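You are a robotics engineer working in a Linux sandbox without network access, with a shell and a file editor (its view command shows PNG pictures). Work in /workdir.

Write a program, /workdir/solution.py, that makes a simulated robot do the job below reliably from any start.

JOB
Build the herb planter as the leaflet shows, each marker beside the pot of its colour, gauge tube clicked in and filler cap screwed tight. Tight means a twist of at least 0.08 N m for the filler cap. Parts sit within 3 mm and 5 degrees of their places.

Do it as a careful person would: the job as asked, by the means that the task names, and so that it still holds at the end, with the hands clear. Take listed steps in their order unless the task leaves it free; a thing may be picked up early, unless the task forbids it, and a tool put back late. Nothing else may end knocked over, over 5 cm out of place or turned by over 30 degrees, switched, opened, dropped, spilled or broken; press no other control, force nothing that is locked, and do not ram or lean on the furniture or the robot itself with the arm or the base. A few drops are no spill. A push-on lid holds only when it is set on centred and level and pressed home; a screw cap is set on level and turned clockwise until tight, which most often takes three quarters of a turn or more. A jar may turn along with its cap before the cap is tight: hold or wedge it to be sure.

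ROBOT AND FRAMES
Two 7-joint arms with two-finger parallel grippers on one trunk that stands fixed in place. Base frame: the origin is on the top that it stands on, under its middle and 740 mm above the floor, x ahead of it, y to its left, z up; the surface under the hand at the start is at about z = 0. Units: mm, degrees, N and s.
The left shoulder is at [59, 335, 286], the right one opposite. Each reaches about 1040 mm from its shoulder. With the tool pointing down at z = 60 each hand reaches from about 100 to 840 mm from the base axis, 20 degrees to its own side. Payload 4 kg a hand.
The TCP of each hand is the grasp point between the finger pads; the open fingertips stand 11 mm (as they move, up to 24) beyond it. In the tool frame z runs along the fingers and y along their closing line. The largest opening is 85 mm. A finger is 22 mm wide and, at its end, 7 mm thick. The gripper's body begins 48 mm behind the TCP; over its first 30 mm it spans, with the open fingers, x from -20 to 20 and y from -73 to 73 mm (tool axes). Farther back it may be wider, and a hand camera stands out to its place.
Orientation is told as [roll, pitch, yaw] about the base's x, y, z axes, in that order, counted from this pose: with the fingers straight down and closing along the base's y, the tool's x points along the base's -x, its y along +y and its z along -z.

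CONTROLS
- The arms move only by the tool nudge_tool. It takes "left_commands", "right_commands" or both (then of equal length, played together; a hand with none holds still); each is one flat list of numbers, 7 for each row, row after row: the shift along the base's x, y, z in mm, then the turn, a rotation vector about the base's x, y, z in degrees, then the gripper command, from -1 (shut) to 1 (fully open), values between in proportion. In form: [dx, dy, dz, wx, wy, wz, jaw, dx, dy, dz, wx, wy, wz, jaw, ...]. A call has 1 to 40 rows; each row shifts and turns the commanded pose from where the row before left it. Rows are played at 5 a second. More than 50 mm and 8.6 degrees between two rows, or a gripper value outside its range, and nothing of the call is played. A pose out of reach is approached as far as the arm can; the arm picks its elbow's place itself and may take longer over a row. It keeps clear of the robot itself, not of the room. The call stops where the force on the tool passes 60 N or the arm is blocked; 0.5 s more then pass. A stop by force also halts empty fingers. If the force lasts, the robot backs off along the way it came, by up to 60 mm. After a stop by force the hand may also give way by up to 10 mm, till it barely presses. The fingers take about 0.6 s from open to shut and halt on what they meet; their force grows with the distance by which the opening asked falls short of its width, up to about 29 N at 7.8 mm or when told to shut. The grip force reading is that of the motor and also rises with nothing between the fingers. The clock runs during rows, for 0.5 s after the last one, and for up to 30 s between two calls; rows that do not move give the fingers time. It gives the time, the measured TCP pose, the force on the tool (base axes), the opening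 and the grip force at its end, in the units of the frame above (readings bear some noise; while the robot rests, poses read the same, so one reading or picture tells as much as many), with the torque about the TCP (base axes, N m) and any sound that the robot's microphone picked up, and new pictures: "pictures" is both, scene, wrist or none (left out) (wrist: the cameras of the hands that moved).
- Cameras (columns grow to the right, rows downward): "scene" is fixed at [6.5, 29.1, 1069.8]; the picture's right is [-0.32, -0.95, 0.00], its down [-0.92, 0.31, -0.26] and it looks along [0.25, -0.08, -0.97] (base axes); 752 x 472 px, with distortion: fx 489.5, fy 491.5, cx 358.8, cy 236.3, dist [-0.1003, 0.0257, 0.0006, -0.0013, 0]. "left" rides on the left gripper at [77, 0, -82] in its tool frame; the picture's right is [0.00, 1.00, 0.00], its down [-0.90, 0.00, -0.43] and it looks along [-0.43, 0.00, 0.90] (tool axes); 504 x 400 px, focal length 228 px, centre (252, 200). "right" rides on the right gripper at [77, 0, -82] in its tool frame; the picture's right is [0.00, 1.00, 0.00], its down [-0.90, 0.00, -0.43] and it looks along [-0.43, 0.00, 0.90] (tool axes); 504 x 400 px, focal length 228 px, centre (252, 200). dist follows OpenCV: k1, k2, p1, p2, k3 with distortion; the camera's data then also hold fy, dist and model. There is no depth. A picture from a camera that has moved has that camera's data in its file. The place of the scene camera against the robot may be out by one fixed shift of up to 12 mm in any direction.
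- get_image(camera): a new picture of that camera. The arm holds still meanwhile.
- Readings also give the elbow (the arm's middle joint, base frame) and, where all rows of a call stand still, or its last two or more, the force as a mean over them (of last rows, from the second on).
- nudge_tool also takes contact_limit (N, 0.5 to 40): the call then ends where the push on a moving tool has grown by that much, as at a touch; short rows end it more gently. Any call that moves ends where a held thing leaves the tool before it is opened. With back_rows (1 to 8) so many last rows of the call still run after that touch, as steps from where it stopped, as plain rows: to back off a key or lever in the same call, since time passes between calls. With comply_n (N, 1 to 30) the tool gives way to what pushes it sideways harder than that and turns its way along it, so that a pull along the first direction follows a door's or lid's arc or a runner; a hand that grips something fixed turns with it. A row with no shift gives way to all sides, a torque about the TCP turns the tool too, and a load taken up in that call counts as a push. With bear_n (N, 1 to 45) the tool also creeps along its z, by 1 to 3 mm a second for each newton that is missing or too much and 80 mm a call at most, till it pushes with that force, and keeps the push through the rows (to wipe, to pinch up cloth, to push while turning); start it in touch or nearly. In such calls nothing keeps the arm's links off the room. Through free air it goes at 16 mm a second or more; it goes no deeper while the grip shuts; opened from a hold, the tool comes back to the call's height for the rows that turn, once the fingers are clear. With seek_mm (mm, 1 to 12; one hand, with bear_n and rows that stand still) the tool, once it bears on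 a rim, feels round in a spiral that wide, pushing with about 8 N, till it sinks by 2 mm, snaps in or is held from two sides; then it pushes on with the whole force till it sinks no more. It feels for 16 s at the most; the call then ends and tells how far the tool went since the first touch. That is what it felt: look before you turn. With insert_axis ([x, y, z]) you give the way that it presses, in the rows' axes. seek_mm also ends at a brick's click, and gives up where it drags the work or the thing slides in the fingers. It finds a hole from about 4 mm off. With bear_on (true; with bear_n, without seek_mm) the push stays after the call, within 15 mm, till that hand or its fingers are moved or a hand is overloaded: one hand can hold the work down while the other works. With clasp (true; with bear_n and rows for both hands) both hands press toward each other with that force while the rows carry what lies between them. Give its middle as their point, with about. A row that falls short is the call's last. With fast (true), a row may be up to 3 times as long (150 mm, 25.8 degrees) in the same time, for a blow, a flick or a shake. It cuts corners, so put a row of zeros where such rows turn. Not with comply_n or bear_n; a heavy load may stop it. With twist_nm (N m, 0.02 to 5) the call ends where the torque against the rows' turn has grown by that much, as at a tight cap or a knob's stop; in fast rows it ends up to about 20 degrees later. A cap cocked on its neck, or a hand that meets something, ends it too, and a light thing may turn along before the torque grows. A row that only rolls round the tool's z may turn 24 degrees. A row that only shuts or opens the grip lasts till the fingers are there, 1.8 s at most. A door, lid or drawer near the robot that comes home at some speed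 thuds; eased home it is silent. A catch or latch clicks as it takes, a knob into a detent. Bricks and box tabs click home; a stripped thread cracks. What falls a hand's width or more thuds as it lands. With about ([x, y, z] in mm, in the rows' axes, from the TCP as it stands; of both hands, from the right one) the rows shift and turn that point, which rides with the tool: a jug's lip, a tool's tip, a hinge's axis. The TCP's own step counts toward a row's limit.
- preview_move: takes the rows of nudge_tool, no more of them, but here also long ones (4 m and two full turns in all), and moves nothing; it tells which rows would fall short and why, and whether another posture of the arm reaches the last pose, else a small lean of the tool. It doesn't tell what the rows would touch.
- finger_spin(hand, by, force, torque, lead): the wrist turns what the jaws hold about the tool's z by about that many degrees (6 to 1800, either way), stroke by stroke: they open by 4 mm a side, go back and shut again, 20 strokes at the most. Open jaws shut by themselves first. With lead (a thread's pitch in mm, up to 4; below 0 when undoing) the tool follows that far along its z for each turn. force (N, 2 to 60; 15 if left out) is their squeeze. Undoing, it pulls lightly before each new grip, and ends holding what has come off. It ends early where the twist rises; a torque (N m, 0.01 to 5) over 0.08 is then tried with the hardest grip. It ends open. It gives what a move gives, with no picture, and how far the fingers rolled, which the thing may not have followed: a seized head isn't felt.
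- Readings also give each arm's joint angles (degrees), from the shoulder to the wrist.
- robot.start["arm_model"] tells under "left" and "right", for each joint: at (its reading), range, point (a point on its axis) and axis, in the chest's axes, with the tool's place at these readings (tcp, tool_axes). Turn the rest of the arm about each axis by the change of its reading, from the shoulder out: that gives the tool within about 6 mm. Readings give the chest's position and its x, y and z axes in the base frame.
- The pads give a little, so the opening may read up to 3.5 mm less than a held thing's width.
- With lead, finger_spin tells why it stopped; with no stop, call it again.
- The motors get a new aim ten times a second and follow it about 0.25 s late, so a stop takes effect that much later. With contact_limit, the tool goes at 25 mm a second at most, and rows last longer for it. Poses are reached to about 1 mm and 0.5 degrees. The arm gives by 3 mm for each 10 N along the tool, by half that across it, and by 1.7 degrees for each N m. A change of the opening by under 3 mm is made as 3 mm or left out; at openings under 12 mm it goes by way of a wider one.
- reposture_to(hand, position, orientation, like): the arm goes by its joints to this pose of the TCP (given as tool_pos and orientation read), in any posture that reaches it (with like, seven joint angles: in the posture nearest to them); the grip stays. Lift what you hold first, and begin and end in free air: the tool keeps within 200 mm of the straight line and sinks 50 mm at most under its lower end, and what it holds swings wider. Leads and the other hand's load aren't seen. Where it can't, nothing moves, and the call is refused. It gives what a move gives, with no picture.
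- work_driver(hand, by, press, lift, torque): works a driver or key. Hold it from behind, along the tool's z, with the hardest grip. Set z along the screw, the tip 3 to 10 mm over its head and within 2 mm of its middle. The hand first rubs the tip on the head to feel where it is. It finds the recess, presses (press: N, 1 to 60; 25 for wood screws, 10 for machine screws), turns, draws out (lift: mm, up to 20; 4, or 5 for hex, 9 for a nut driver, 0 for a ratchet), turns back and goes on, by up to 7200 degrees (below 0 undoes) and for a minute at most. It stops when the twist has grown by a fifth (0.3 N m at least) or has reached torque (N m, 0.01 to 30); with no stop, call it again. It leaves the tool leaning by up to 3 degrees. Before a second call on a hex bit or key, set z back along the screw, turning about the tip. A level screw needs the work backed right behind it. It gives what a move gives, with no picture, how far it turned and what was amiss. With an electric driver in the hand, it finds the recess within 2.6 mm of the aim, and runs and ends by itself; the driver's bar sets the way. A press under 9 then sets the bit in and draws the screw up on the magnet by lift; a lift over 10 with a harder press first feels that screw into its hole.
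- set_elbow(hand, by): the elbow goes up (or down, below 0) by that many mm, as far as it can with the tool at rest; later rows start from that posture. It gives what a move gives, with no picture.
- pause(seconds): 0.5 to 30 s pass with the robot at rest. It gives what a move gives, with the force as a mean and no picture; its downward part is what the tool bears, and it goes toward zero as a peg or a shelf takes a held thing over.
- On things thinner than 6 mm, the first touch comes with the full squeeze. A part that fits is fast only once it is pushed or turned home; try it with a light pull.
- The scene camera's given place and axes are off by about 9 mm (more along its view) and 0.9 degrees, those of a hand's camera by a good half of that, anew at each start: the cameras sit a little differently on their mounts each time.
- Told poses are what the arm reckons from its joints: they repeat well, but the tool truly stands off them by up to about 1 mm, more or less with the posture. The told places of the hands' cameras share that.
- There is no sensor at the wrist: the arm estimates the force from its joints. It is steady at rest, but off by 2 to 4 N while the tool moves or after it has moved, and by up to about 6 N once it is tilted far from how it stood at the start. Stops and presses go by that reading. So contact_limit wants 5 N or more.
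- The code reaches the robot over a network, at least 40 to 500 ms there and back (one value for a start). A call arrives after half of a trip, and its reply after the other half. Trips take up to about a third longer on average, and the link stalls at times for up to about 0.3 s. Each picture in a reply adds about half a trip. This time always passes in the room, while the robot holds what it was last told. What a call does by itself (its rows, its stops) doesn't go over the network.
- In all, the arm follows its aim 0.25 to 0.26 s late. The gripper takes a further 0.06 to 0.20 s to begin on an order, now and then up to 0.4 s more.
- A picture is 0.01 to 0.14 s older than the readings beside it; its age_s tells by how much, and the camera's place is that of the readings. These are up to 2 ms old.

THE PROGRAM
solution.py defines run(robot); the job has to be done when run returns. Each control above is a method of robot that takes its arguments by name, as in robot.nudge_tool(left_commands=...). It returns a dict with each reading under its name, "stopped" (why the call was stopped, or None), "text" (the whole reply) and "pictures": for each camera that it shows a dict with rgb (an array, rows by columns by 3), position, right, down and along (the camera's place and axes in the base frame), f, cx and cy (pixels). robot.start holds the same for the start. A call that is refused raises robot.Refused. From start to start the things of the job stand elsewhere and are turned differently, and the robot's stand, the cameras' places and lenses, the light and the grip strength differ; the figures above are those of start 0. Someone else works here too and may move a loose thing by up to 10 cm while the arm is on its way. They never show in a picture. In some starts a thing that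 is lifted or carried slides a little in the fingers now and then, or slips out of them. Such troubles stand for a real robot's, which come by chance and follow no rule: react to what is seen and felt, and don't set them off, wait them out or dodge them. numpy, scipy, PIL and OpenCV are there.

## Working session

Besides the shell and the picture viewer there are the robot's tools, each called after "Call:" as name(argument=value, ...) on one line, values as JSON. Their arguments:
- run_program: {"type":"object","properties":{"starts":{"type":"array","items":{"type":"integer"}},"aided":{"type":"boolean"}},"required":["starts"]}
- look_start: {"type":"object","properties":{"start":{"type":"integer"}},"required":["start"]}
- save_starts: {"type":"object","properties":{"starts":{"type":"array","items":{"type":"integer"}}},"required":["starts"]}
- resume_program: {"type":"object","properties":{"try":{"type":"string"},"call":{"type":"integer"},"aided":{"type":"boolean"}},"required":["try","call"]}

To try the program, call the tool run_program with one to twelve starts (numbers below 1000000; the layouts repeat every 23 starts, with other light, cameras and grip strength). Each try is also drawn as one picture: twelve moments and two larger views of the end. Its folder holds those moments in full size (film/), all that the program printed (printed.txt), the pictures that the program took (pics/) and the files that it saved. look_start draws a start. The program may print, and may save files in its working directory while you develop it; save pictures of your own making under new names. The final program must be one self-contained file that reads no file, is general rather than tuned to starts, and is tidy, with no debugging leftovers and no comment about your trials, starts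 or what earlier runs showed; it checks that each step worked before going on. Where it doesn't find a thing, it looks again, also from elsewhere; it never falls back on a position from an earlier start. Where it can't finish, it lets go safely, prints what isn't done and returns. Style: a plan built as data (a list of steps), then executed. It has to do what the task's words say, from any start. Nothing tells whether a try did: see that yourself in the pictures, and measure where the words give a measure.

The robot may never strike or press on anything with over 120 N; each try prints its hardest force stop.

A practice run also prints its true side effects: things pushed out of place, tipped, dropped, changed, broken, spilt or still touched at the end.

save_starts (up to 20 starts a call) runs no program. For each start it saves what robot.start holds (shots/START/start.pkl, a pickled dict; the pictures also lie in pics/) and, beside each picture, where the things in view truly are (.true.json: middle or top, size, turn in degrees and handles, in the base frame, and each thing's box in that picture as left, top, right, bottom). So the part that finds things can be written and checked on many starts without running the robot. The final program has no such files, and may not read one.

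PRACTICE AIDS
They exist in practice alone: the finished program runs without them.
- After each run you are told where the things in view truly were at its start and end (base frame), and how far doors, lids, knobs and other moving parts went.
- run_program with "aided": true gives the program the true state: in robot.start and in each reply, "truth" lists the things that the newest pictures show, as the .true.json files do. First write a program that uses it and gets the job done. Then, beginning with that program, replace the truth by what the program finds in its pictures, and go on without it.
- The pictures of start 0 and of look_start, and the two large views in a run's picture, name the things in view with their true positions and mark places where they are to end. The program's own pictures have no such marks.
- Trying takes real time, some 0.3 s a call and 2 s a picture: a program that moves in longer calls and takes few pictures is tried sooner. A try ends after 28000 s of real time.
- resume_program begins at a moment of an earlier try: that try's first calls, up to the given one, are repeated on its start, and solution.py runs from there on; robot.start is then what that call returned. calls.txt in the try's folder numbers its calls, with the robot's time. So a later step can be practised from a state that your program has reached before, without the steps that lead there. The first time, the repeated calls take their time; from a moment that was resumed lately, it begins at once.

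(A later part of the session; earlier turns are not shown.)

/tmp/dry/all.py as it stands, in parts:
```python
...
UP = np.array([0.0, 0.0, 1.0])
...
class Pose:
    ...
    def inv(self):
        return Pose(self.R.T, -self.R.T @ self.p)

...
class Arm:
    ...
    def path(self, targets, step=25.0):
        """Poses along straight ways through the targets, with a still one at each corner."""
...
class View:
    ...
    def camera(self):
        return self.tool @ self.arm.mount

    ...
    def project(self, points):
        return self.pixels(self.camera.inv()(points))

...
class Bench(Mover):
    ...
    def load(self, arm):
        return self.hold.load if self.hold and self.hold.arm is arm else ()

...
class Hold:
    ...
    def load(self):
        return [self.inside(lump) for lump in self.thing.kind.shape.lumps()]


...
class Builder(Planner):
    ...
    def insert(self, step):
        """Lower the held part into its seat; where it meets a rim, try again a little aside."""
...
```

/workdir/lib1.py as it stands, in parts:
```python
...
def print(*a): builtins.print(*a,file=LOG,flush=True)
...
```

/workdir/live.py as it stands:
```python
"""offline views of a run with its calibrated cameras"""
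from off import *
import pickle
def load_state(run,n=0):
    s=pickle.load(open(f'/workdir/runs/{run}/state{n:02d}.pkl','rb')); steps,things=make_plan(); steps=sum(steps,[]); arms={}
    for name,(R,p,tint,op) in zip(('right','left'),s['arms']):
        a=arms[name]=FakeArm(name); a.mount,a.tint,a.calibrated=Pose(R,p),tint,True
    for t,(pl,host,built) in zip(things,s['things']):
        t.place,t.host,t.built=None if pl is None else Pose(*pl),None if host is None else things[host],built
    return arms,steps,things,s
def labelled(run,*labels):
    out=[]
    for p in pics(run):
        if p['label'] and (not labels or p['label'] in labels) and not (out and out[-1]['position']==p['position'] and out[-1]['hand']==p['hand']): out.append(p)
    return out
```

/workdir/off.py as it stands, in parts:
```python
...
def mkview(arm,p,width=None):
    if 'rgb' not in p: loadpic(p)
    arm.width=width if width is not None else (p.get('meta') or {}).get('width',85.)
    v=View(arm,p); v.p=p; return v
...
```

View /workdir/v/a.png

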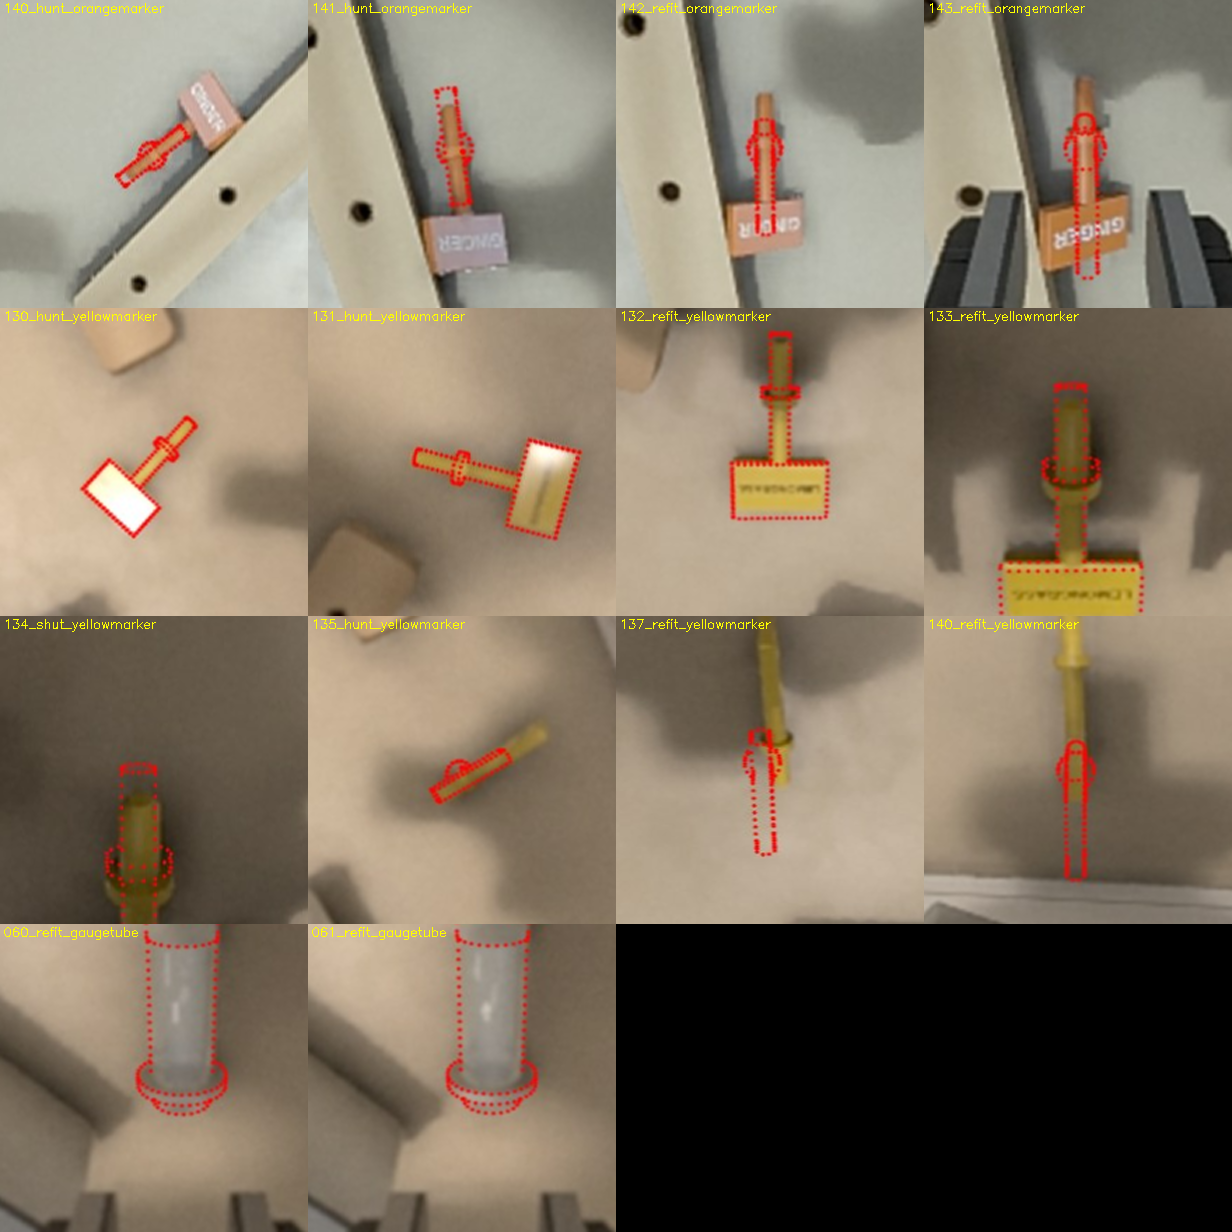

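View /workdir/runs/019_start15/film.png

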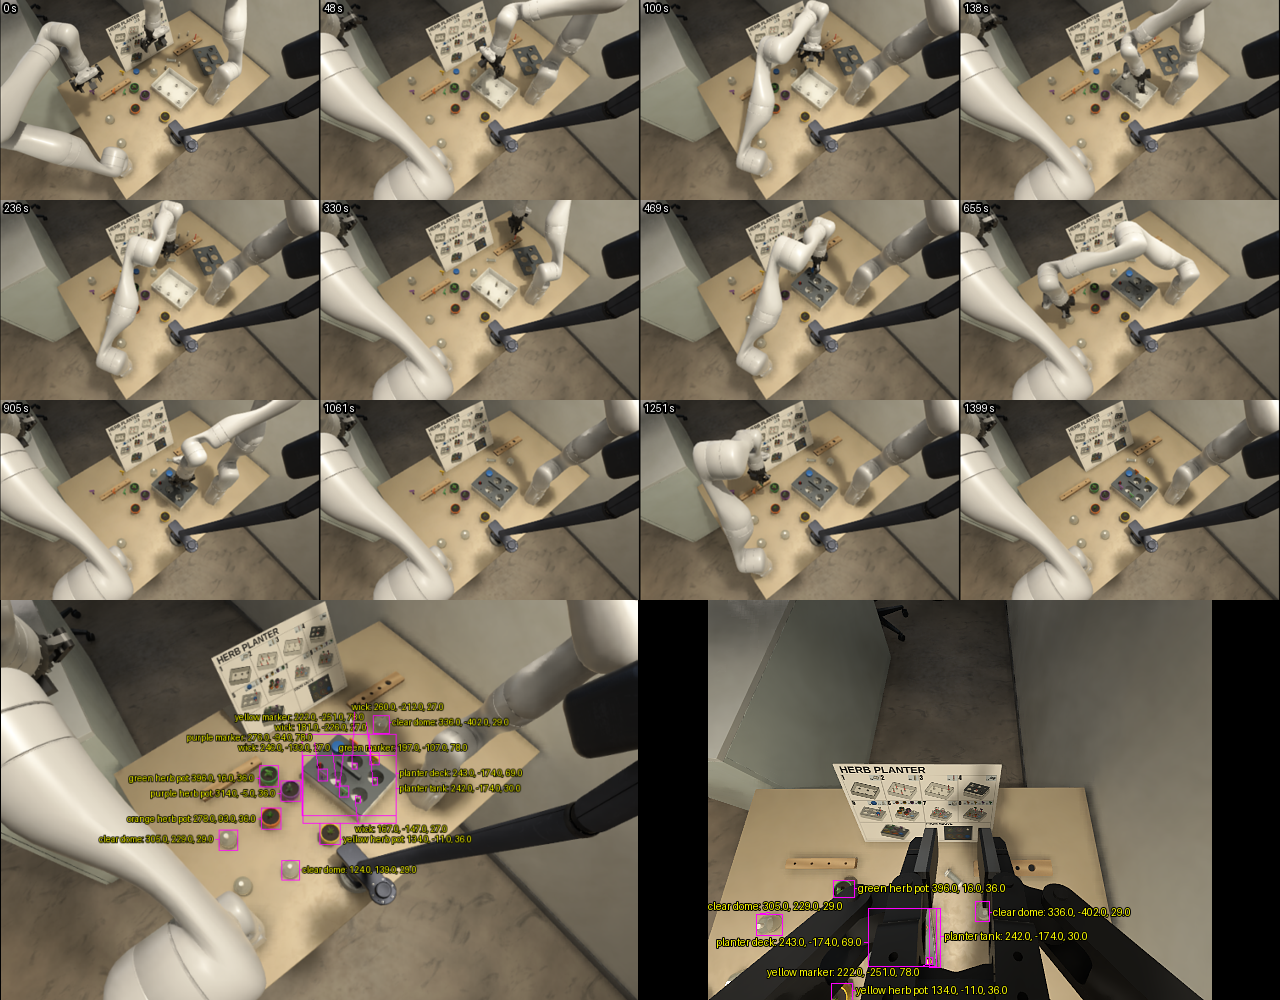

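```bash
cd /workdir && cat > /tmp/m1.py <<'E'
import sys; sys.path.insert(0,'/workdir')
from live import *
run='019_start12'
arms,steps,things,s=load_state(run,19)
P=labelled(run,'visit')[-4:]
tiles=[]
for st in steps[16:]:
    g=st.goal; row=[]
    for p in P:
        v=mkview(arms[p['hand']],p); c=v.project(g(UP*46)[None])[0]
        im=cv2.getRectSubPix(np.clip(255*(v.rgb/255.)**.7,0,255).astype(np.uint8),(70,70),tuple(map(float,c)))
        im=cv2.resize(im,None,fx=3.5,fy=3.5,interpolation=cv2.INTER_CUBIC)
        cv2.putText(im,'side %+.0f'%g.inv()(v.camera.p)[1],(4,16),0,.55,(255,0,0),1); row.append(im)
    tiles.append(np.hstack(row))
cv2.imwrite('/workdir/v/a.png',np.vstack(tiles)[:,:,::-1])
E
python3 /tmp/m1.py; for r in runs/019*; do awk '/^STEP/{s=$3} /foot seen/{f=$0} /lowered/{l=$0; n++} /open T/{ if(n>1 || s=="gauge") print s, n, f, l; n=0}' $r/log.txt | tr -s ' ' | cut -c1-130; done; python3 -c "
import pickle,glob
for r in sorted(glob.glob('runs/019*')): print(r, pickle.load(open(r+'/state00.pkl','rb'))['table'][1].round())"
```

```text
gauge 1 foot seen off by [-1.6 0.1 0.2] lowered [0. 0. 0.] left 3.0 off [0.4 0.4 3. ] F [-0.8 -0.7 0.8]
gauge 0 foot seen off by [0. 0. 0.6] lowered [0. 0. 0.] left 4.3 off [0.6 0.8 4.3] F [1. 0.8 0. ]
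gauge 1 foot seen off by [-1.4 -0.2 0.2] lowered [0. 0. 0.] left 1.9 off [-0.1 -0.5 1.9] F [-0.5 1.8 2.6]
dome 3 foot seen off by [ 0. -0. -0.3] lowered [-1.2 0. 0. ] left -1.3 off [-0.2 0.3 -1.3] F [-2.1 -0.6 2.2]
dome 8 foot seen off by [ 0. 0. -0.5] lowered [2.3 0. 0. ] left -0.8 off [-0.2 -0.4 -0.8] F [ 0.1 -0.6 -1.3]
purple 2 foot seen off by [ 0. 0. -0.5] lowered [1.2 0. 0. ] left 0.1 off [ 0.5 -0.3 0.1] F [-0.1 -1. 1.6]
wick 2 foot seen off by [-0. -0. 1.1] lowered [1.2 0. 0. ] left 1.4 off [-0.5 -0.1 1.4] F [-0.8 0.7 2.1]
dome 13 foot seen off by [-0. 0. 3.7] lowered [ 1.6 -1.6 0. ] left -0.6 off [-0.5 0.5 -0.6] F [-0.1 0.4 0.8]
filler 2 foot seen off by [ 0. -0. 0.3] lowered [1.2 0. 0. ] left 4.3 off [ 0.1 -0.6 4.3] F [-0.5 1. 1.5]
dome 2 foot seen off by [ 0. 0. -0.4] lowered [0. 0. 0.] left -5.7 off [-0.4 -0.1 -5.7] F [-0.7 0.6 0.9]
dome 2 foot seen off by [-0. -0. -0.8] lowered [0. 0. 0.] left -6.1 off [ 0.1 -0.2 -6.1] F [-0.6 1.7 0.1]
dome 2 foot seen off by [-0. 0. 1.6] lowered [0. 0. 0.] left -5.8 off [ 0.3 -0.2 -5.8] F [-0.5 1.5 2.2]
dome 2 foot seen off by [-0. -0. 3.4] lowered [0. 0. 0.] left -6.2 off [-0.3 0.3 -6.2] F [-0.2 1.5 0.6]
dome 2 foot seen off by [-0. 0. 2.] lowered [0. 0. 0.] left -6.2 off [ 0.4 -0.4 -6.2] F [-0.3 0.9 1.4]
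gauge 0 foot seen off by [ 0. -0. 0.7] lowered [0. 0. 0.] left 4.3 off [ 0.8 -0.4 4.3] F [-0.2 -0.5 1.5]
gauge 2 foot seen off by [-0.4 -0.2 0.2] lowered [1.2 0. 0. ] left 1.2 off [ 0.5 -0.1 1.2] F [-0.3 2. 2. ]
dome 3 foot seen off by [-0. -0. 2.3] lowered [-1.2 0. 0. ] left 0.9 off [-0.3 0.9 0.9] F [-0.7 0.3 0.5]
dome 3 foot seen off by [ 0. -0. 0.2] lowered [-1.2 0. 0. ] left -1.8 off [ 0.5 0.7 -1.8] F [-0.2 0.4 -0.1]
dome 9 foot seen off by [-0. 0. -0.8] lowered [-2.3 0. 0. ] left -0.6 off [-0.1 0.3 -0.6] F [2. 0.1 1.7]
dome 3 foot seen off by [ 0. -0. -0.5] lowered [-1.2 0. 0. ] left 0.5 off [1.4 0.5 0.5] F [1.9 0.9 0.2]
wick 2 foot seen off by [0. 0. 1.6] lowered [1.2 0. 0. ] left 0.6 off [-0.8 0.5 0.6] F [0.2 0.2 0.2]
gauge 0 foot seen off by [-0. -0. -0.9] lowered [0. 0. 0.] left 4.9 off [-0. -0.1 4.9] F [-0.6 0.7 -0.5]
gauge 1 foot seen off by [ 0.3 0. -0.2] lowered [0. 0. 0.] left 1.8 off [-0.1 0.2 1.8] F [-0.2 0.3 2.3]
dome 13 foot seen off by [-0. 0. -0.7] lowered [ 1.6 -1.6 0. ] left -1.6 off [-0. 0.4 -1.6] F [ 0.3 -2.2 -0.2]
dome 2 foot seen off by [ 0. -0. -0.1] lowered [0. 0. 0.] left -6.1 off [ 0.1 -0. -6.1] F [-2. -2.1 -0.2]
dome 2 foot seen off by [-0. 0. 0.9] lowered [0. 0. 0.] left -5.8 off [-0.1 -0.3 -5.8] F [-1.4 -1.1 0.5]
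runs/019_start12 [ 328. -184.    0.]
runs/019_start13 [ 334. -186.   -0.]
runs/019_start14 [ 335. -186.    0.]
runs/019_start15 [ 335. -192.    0.]
runs/019_start16 [ 343. -195.    0.]
runs/019_start18 [ 334. -186.   -0.]
runs/019_start19 [ 328. -189.   -0.]
```

View /workdir/v/a.png

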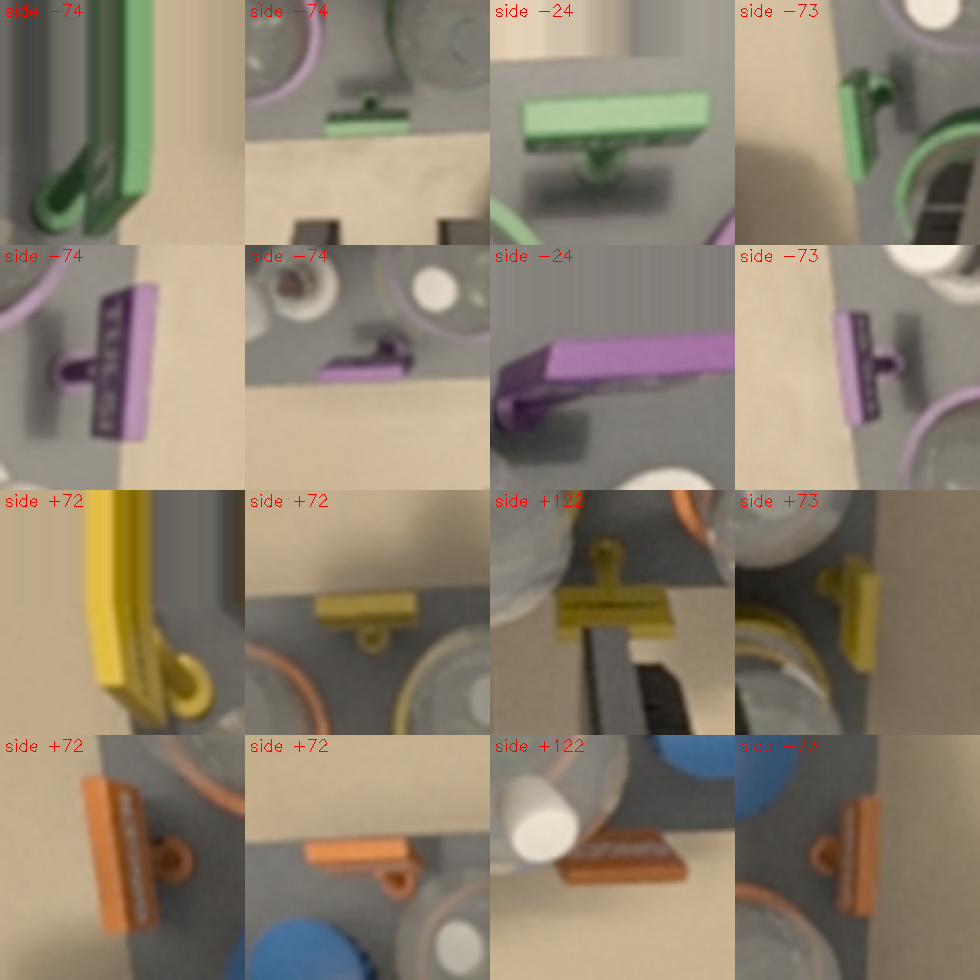

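```bash
cd /workdir && ls && wc -l src/*.py && cat src/10_geom.py src/20_parts.py
```

```text
__pycache__
a1.py
a2.py
a3.py
a4.py
a5.py
a6.py
a7.py
b1.py
b2.py
b3.py
b4.py
b5.py
b6.py
b7.py
b8.py
b9.py
c1.py
dev.py
dims.py
dry.py
lib0.py
lib1.py
live.py
mk.sh
off.py
old
ov.py
pics
plot.py
resurvey.py
runs
runs_io.py
shots
solution.py
src
start0
summ.py
svcmp.py
tools.py
v
   193 src/10_geom.py
   118 src/20_parts.py
   156 src/30_arm.py
    34 src/35_hand.py
   276 src/40_sight.py
    77 src/45_search.py
   128 src/50_room.py
    13 src/55_table.py
   192 src/60_bench.py
   184 src/65_grasp.py
   407 src/70_job.py
    32 src/80_plan.py
    21 src/90_run.py
    44 src/dbg.py
    35 src/x_high.py
    48 src/x_mech.py
    14 src/x_mech2.py
    29 src/x_mechlib.py
    21 src/x_prev.py
    40 src/x_run.py
    40 src/x_survey.py
    36 src/x_survey2.py
  2138 total
import copy
import functools
import itertools
from dataclasses import dataclass

import cv2
import numpy as np
from scipy import ndimage
from scipy.spatial.transform import Rotation

# ---------------------------------------------------------------- frames

UP = np.array([0.0, 0.0, 1.0])
TOOL_DOWN = np.diag([-1.0, 1.0, -1.0])


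def vec(*values):
    return np.array(values, float)


def unit(v):
    return v / np.maximum(np.linalg.norm(v, axis=-1, keepdims=True), 1e-9)


def wrap(angle, period=360.0):
    return (angle + period / 2) % period - period / 2


def heading(v):
    return float(np.degrees(np.arctan2(v[1], v[0])))


def angle_between(a, b):
    return float(np.degrees(np.arccos(np.clip(unit(a) @ unit(b), -1, 1))))


def turn(rotvec):
    """Rotation matrix of a rotation vector in degrees."""
    return cv2.Rodrigues(np.radians(np.asarray(rotvec, float)))[0]


def rotvec_of(matrix):
    return Rotation.from_matrix(matrix).as_rotvec(degrees=True)


class Pose:
    """A rigid placement: rotation matrix R and position p."""

    def __init__(self, R=None, p=(0, 0, 0)):
        self.R = np.eye(3) if R is None else np.asarray(R, float)
        self.p = np.asarray(p, float)

    def __matmul__(self, other):
        return Pose(self.R @ other.R, self.R @ other.p + self.p)

    def __call__(self, points):
        return np.asarray(points, float) @ self.R.T + self.p

    def inv(self):
        return Pose(self.R.T, -self.R.T @ self.p)

    def shifted(self, shift):
        return Pose(self.R, self.p + shift)

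    def raised(self, dz):
        return self.shifted(UP * dz)

    def spun(self, angle):
        """Turned about the upright through its own place."""
        return Pose(turn(UP * angle) @ self.R, self.p)

    @property
    def yaw(self):
        return heading(self.R[:, 0])

    @property
    def tilt(self):
        return angle_between(self.R[:, 2], UP)


def likeness(a, b):
    """3 where two poses are turned alike, less the more they differ."""
    return np.trace(a.R @ b.R.T)


def upright(x, y, z=0.0, yaw=0.0):
    return Pose(turn([0, 0, yaw]), (x, y, z))


def tool_pose(p, yaw, pitch=0.0):
    """Fingers down, leaned about their closing line by pitch, then turned by yaw."""
    return Pose(turn([0, 0, yaw]) @ turn([0, pitch, 0]) @ TOOL_DOWN, p)


# ---------------------------------------------------------------- shapes

class Shape:
    """A part as upright cones and boxes, with the edges that a camera can see of it."""

    def __init__(self, step=3.0):
        self.step = step
        self.cones, self.boxes, self.flanks = [], [], []
        self.points, self.tangents = np.zeros((0, 3)), np.zeros((0, 3))

    def _add(self, points, tangents):
        self.points = np.vstack([self.points, points])
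        self.tangents = np.vstack([self.tangents, tangents])
        return self

    def ring(self, r, z, at=(0, 0), count=None):
        count = count or int(np.clip(2 * np.pi * r / self.step, 16, 48))
        a = np.arange(count) * 2 * np.pi / count
        c, s = np.cos(a), np.sin(a)
        return self._add(np.c_[at[0] + r * c, at[1] + r * s, z + 0 * a], np.c_[-s, c, 0 * a])

    def line(self, a, b, count=None):
        a, b = vec(*a), vec(*b)
        count = count or int(np.clip(np.linalg.norm(b - a) / self.step, 2, 36))
        t = (np.arange(count)[:, None] + 1.0) / (count + 1)
        return self._add(a + t * (b - a), np.tile(unit(b - a), (count, 1)))

    def rectangle(self, hx, hy, z, at=(0, 0), corner=0.0):
        x, y = at
        for s in (-1, 1):
            self.line((x - hx + corner, y + s * hy, z), (x + hx - corner, y + s * hy, z))
            self.line((x + s * hx, y - hy + corner, z), (x + s * hx, y + hy - corner, z))
        return self

    def cone(self, z0, z1, r0, r1=None, at=(0, 0), rings=(True, True), solid=True, edges=True):
        r1 = r0 if r1 is None else r1
        self.flanks.append((*at, z0, z1, r0, r1, int(np.clip(round((z1 - z0) / self.step), 1, 16)) * edges))
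        if solid:
            self.cones.append((*at, z0, z1, min(r0, r1)))
        for wanted, r, z in zip(rings, (r0, r1), (z0, z1)):
            if wanted:
                self.ring(r, z, at)
        return self

    def box(self, z0, z1, hx, hy, at=(0, 0), edges=True):
        x, y = at
        self.boxes.append((x - hx, y - hy, z0, x + hx, y + hy, z1))
        if edges:
            self.rectangle(hx, hy, z0, at).rectangle(hx, hy, z1, at)
            for sx in (-hx, hx):
                for sy in (-hy, hy):
                    self.line((x + sx, y + sy, z0), (x + sx, y + sy, z1))
        return self

    def join(self, other, offset):
        """Take in another shape, shifted by offset."""
        x, y, z = offset
        self.flanks += [(a + x, b + y, z0 + z, z1 + z, *rest) for a, b, z0, z1, *rest in other.flanks]
        self.cones += [(a + x, b + y, z0 + z, z1 + z, r) for a, b, z0, z1, r in other.cones]
        self.boxes += [tuple(np.add(box, (x, y, z, x, y, z))) for box in other.boxes]
        return self._add(other.points + offset, other.tangents)

    def lumps(self):
        """Points round each of the shape's cones and boxes."""
        a = np.arange(16) * np.pi / 8
        cones = [np.vstack([np.c_[x + r * np.cos(a), y + r * np.sin(a), z + 0 * a] for z, r in ((z0, r0), (z1, r1))])
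                 for x, y, z0, z1, r0, r1, _ in self.flanks]
        return cones + [np.array(list(itertools.product(*zip(box[:3], box[3:])))) for box in self.boxes]

    def outline(self, eye):
        """Edge points and their directions as seen from eye, all in the part's frame."""
        flanks = np.reshape(self.flanks, (-1, 7))
        counts = flanks[:, 6].astype(int)
        x, y, z0, z1, r0, r1, count = np.repeat(flanks, counts, axis=0).T
        share = (np.arange(len(x)) - np.repeat(np.cumsum(counts) - counts, counts) + 0.5) / count
        slope, z, r = (r1 - r0) / (z1 - z0), z0 + share * (z1 - z0), r0 + share * (r1 - r0)
        half = np.arccos(np.clip((r0 + slope * (eye[2] - z0)) / np.maximum(np.hypot(eye[0] - x, eye[1] - y), 1e-6), -1, 1))
        points, tangents = [self.points], [self.tangents]
        for a in np.arctan2(eye[1] - y, eye[0] - x) + np.outer((-1, 1), half):
            points.append(np.column_stack([x + r * np.cos(a), y + r * np.sin(a), z]))
            tangents.append(unit(np.column_stack([slope * np.cos(a), slope * np.sin(a), np.ones_like(a)])))
        return np.vstack(points), np.vstack(tangents)

    def hides(self, points, eye, skin=0.25):
        """Which points the solids hide from eye, all in the part's frame."""
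        ray = eye - points
        ray = np.where(np.abs(ray) < 1e-6, 1e-6, ray)
        boxes = np.reshape(self.boxes, (-1, 1, 6))
        a, b = (boxes[..., :3] + skin - points) / ray, (boxes[..., 3:] - skin - points) / ray
        hidden = (np.maximum(np.minimum(a, b).max(2), 0) < np.minimum(np.maximum(a, b).min(2), 1)).any(0)
        flat = (ray[:, :2] ** 2).sum(1)
        for x, y, z0, z1, r in self.cones:
            off = points[:, :2] - (x, y)
            mid = -(off * ray[:, :2]).sum(1) / flat
            reach = np.sqrt(np.maximum(mid ** 2 - ((off ** 2).sum(1) - (r - skin) ** 2) / flat, 0))
            a, b = (z0 + skin - points[:, 2]) / ray[:, 2], (z1 - skin - points[:, 2]) / ray[:, 2]
            hidden |= (np.maximum(np.maximum(np.minimum(a, b), mid - reach), 0)
                       < np.minimum(np.minimum(np.maximum(a, b), mid + reach), 1))
        return hidden


# ---------------------------------------------------------------- the planter, as the leaflet shows it

POT_HOLES = {"green": (-70, 40), "purple": (10, 40), "yellow": (-70, -40), "orange": (10, -40)}
MARKER_HOLES = {"green": (-34, 73), "purple": (46, 73), "yellow": (-34, -73), "orange": (46, -73)}
GAUGE_HOLE, FILLER_NECK = (78, 45), (78, -40)
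TANK_FLOOR, SOCKET_TOP, TANK_RIM, DECK_LIP, DECK_TOP = 4.0, 16.0, 60.0, 7.0, 12.0


def tank_shape():
    shape = Shape(6).rectangle(115, 88, TANK_RIM, corner=8).rectangle(112.4, 85.4, TANK_RIM, corner=8)
    shape.rectangle(115, 88, 0, corner=8).box(0, TANK_FLOOR, 112, 85, edges=False)
    for side in (-1, 1):
        shape.box(0, TANK_RIM, 1.3, 88, (side * 113.7, 0), False).box(0, TANK_RIM, 115, 1.3, (0, side * 86.7), False)
    shape.step = 3
    for at, bore in [(at, 6.55) for at in POT_HOLES.values()] + [(GAUGE_HOLE, 10.0)]:
        shape.cone(TANK_FLOOR, SOCKET_TOP, bore + 2.9, at=at).ring(bore, SOCKET_TOP, at)
    return shape


def deck_shape():
    shape = Shape(5).rectangle(115, 88, DECK_TOP, corner=8).box(0, DECK_TOP, 115, 88, edges=False)
    for at in POT_HOLES.values():
        shape.ring(24.7, DECK_TOP, at)
    for at in MARKER_HOLES.values():
        shape.ring(3.4, DECK_TOP, at, 10)
    shape.ring(11.3, DECK_TOP, GAUGE_HOLE).cone(DECK_TOP, 22, 14.8, at=FILLER_NECK, rings=(False, True))
    return shape.ring(12.1, 22, FILLER_NECK).box(DECK_TOP, 32, 45, 6, edges=False)


def leaflet_shape():
    shape = Shape(10)
    for a, b in (((0, -212, 0), (0, 212, 0)), ((0, -212, 298), (0, 212, 298)),
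                 ((0, -212, 0), (0, -212, 298)), ((0, 212, 0), (0, 212, 298))):
        shape.line(a, b)
    for z0, z1 in itertools.pairwise([*range(0, 40, 4), *range(40, 301, 10)]):
        shape.box(z0, z1, 4, 214, (4, 0), False)
    return shape


def circle(r, z, count=8):
    a = np.arange(count) * 2 * np.pi / count
    return np.c_[r * np.cos(a), r * np.sin(a), z + 0 * a]


def on_axis(*heights):
    return np.outer(heights, UP)


def patch(xs, ys, z):
    return vec(*[(x, y, z) for x in xs for y in ys])


@dataclass
class Grip:
    """A way for the fingers to take a part."""
    width: float
    at: float                                   # how far down a standing part the fingertips go; the place along a lying one
    leans: tuple = (0, 12, -12, 25, -25)        # of the tool, about the line that the fingers close along
    offsets: tuple = (0,)                       # sideways
    yaw: float = 0                              # 0 closes along the part's y, 90 along its x
    cost: float = 0


@dataclass(eq=False)
class Kind:
    """What is known of a sort of part. Its frame has its origin under its foot and z up along it."""
    name: str
    shape: Shape
    core: float                 # height of the point by which it is looked for
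    spots: np.ndarray           # points that show its colour
    sure: float                 # score from which it counts as seen
    step: float                 # mm between the places tried in a search
    period: float = 0           # turn about z after which it looks the same; 0 if round
    grips: tuple = ()
    lying: tuple = ()           # (tilt, height of the core) of each way it may lie, the usual one first
    lying_grips: tuple = ()
    askew: float = 0            # degrees by which it may rest askew

    @property
    def pivot(self):
        return UP * self.core

    @property
    def hull(self):
        return np.vstack(self.shape.lumps())


LEAFLET = leaflet_shape()
TABLE = Shape(25).rectangle(405, 600, 0)
STAND = Shape().cone(0, 100, 52).box(60, 125, 98, 28, (-8, 0)).cone(0, 260, 50, at=(60, 330)).cone(0, 260, 50, at=(60, -330))

TANK = Kind("tank", tank_shape(), 60, patch((-100, -50, 0, 50, 100), (-74, 0, 74), 60), 0.35, 6, 360)
DECK = Kind("deck", deck_shape(), 12, patch((-105, -30, 50, 105), (-78, -8, 8, 78), 12), 0.3, 6, 360,
            grips=(Grip(12, 16, (0, 10, -10, 20, -20, 30, -30)),))
FLOAT_RACK = Kind("float rack", Shape(6).box(0, 14, 125, 24.7), 14, patch(range(-112, 113, 32), (-17, 17), 14), 0.3, 5, 180)
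MARKER_RACK = Kind("marker rack", Shape(6).box(0, 19, 111, 15.7), 19, patch(range(-98, 99, 28), (-9, 9), 19), 0.3, 5, 180)
WICK = Kind("wick", Shape(2.5).cone(1, 44.5, 6), 30, on_axis(25, 33, 39, 44), 0.3, 2,
            grips=(Grip(12, 26),), lying=((90, 6),), lying_grips=(Grip(12, 33),))
FLOAT = Kind("float", Shape(2.5).cone(0, 19, 9).cone(19, 25, 9, 3, rings=(False, False)).cone(25, 79.6, 2.8, rings=(False, True)),
             58, on_axis(40, 50, 60, 70, 77), 0.3, 2, grips=(Grip(5.6, 60),), lying=((90, 9),), lying_grips=(Grip(5.6, 62),))
CAP = Kind("filler cap", Shape(3).cone(0, 15.3, 20.3), 8, circle(13, 12), 0.35, 3,
           grips=(Grip(40.6, 4.5, (0,)), Grip(40.6, 4.5, (12, -12), cost=3)))
TUBE = Kind("gauge tube", Shape(2.5).cone(0, 6.5, 9.4, 10.5, rings=(True, False)).cone(6.5, 10.2, 14.7)
            .cone(10.2, 56, 10.3, rings=(False, False)).cone(56, 64.4, 10.6), 33, on_axis(4, 9, 20, 33, 45, 60), 0.45, 2.5,
            grips=(Grip(21, 44),), lying=((95.2, 13.2),), lying_grips=(Grip(20.4, 40),))
POT = Kind("pot", Shape(4).cone(0, 28.4, 19.7, 25, rings=(True, False)).cone(28.4, 46.2, 28.5).ring(25.2, 46.2)
           .cone(46.2, 71, 14, rings=(False, False), solid=False, edges=False), 30, circle(27, 45, 12), 0.35, 3,
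           grips=(Grip(57, 34, (0, 12, -12, 24, -24, 34, -34)),))
DOME = Kind("dome", Shape(3).cone(0, 38, 24.2).cone(38, 44.5, 24.2, 15.5, rings=(False, False), edges=False).cone(44.5, 57, 6.8),
            25, np.vstack([circle(14, 20, 6), on_axis(50, 56)]), 0.3, 2.5, grips=(Grip(13.6, 46),))
MARKER = Kind("marker", Shape(2).cone(0, 15, 2.8, rings=(True, False)).cone(15, 17.5, 5.5)
              .cone(17.5, 37.4, 2.8, rings=(False, False)).box(37.4, 54.4, 14.8, 2.4), 46,
              vec((-10, 0, 47), (10, 0, 47), (0, 0, 42), (0, 0, 52), (0, 0, 28), (0, 0, 16)), 0.3, 2, 180,
              grips=(Grip(4.8, 40, (0, 10, -10), (0, 4, -4)), Grip(4.8, 44, (0, 9, -9, 18, -18, 28, -28), (0, 4, -4), cost=0.5),
                     Grip(29.6, 39, offsets=(0, 5, -5), yaw=90, cost=1)),
              lying=((94, 3.5), (76, 14)), lying_grips=(Grip(29.6, 46, yaw=90), Grip(11, 20, cost=1), Grip(11, 16, cost=1)), askew=3)
```

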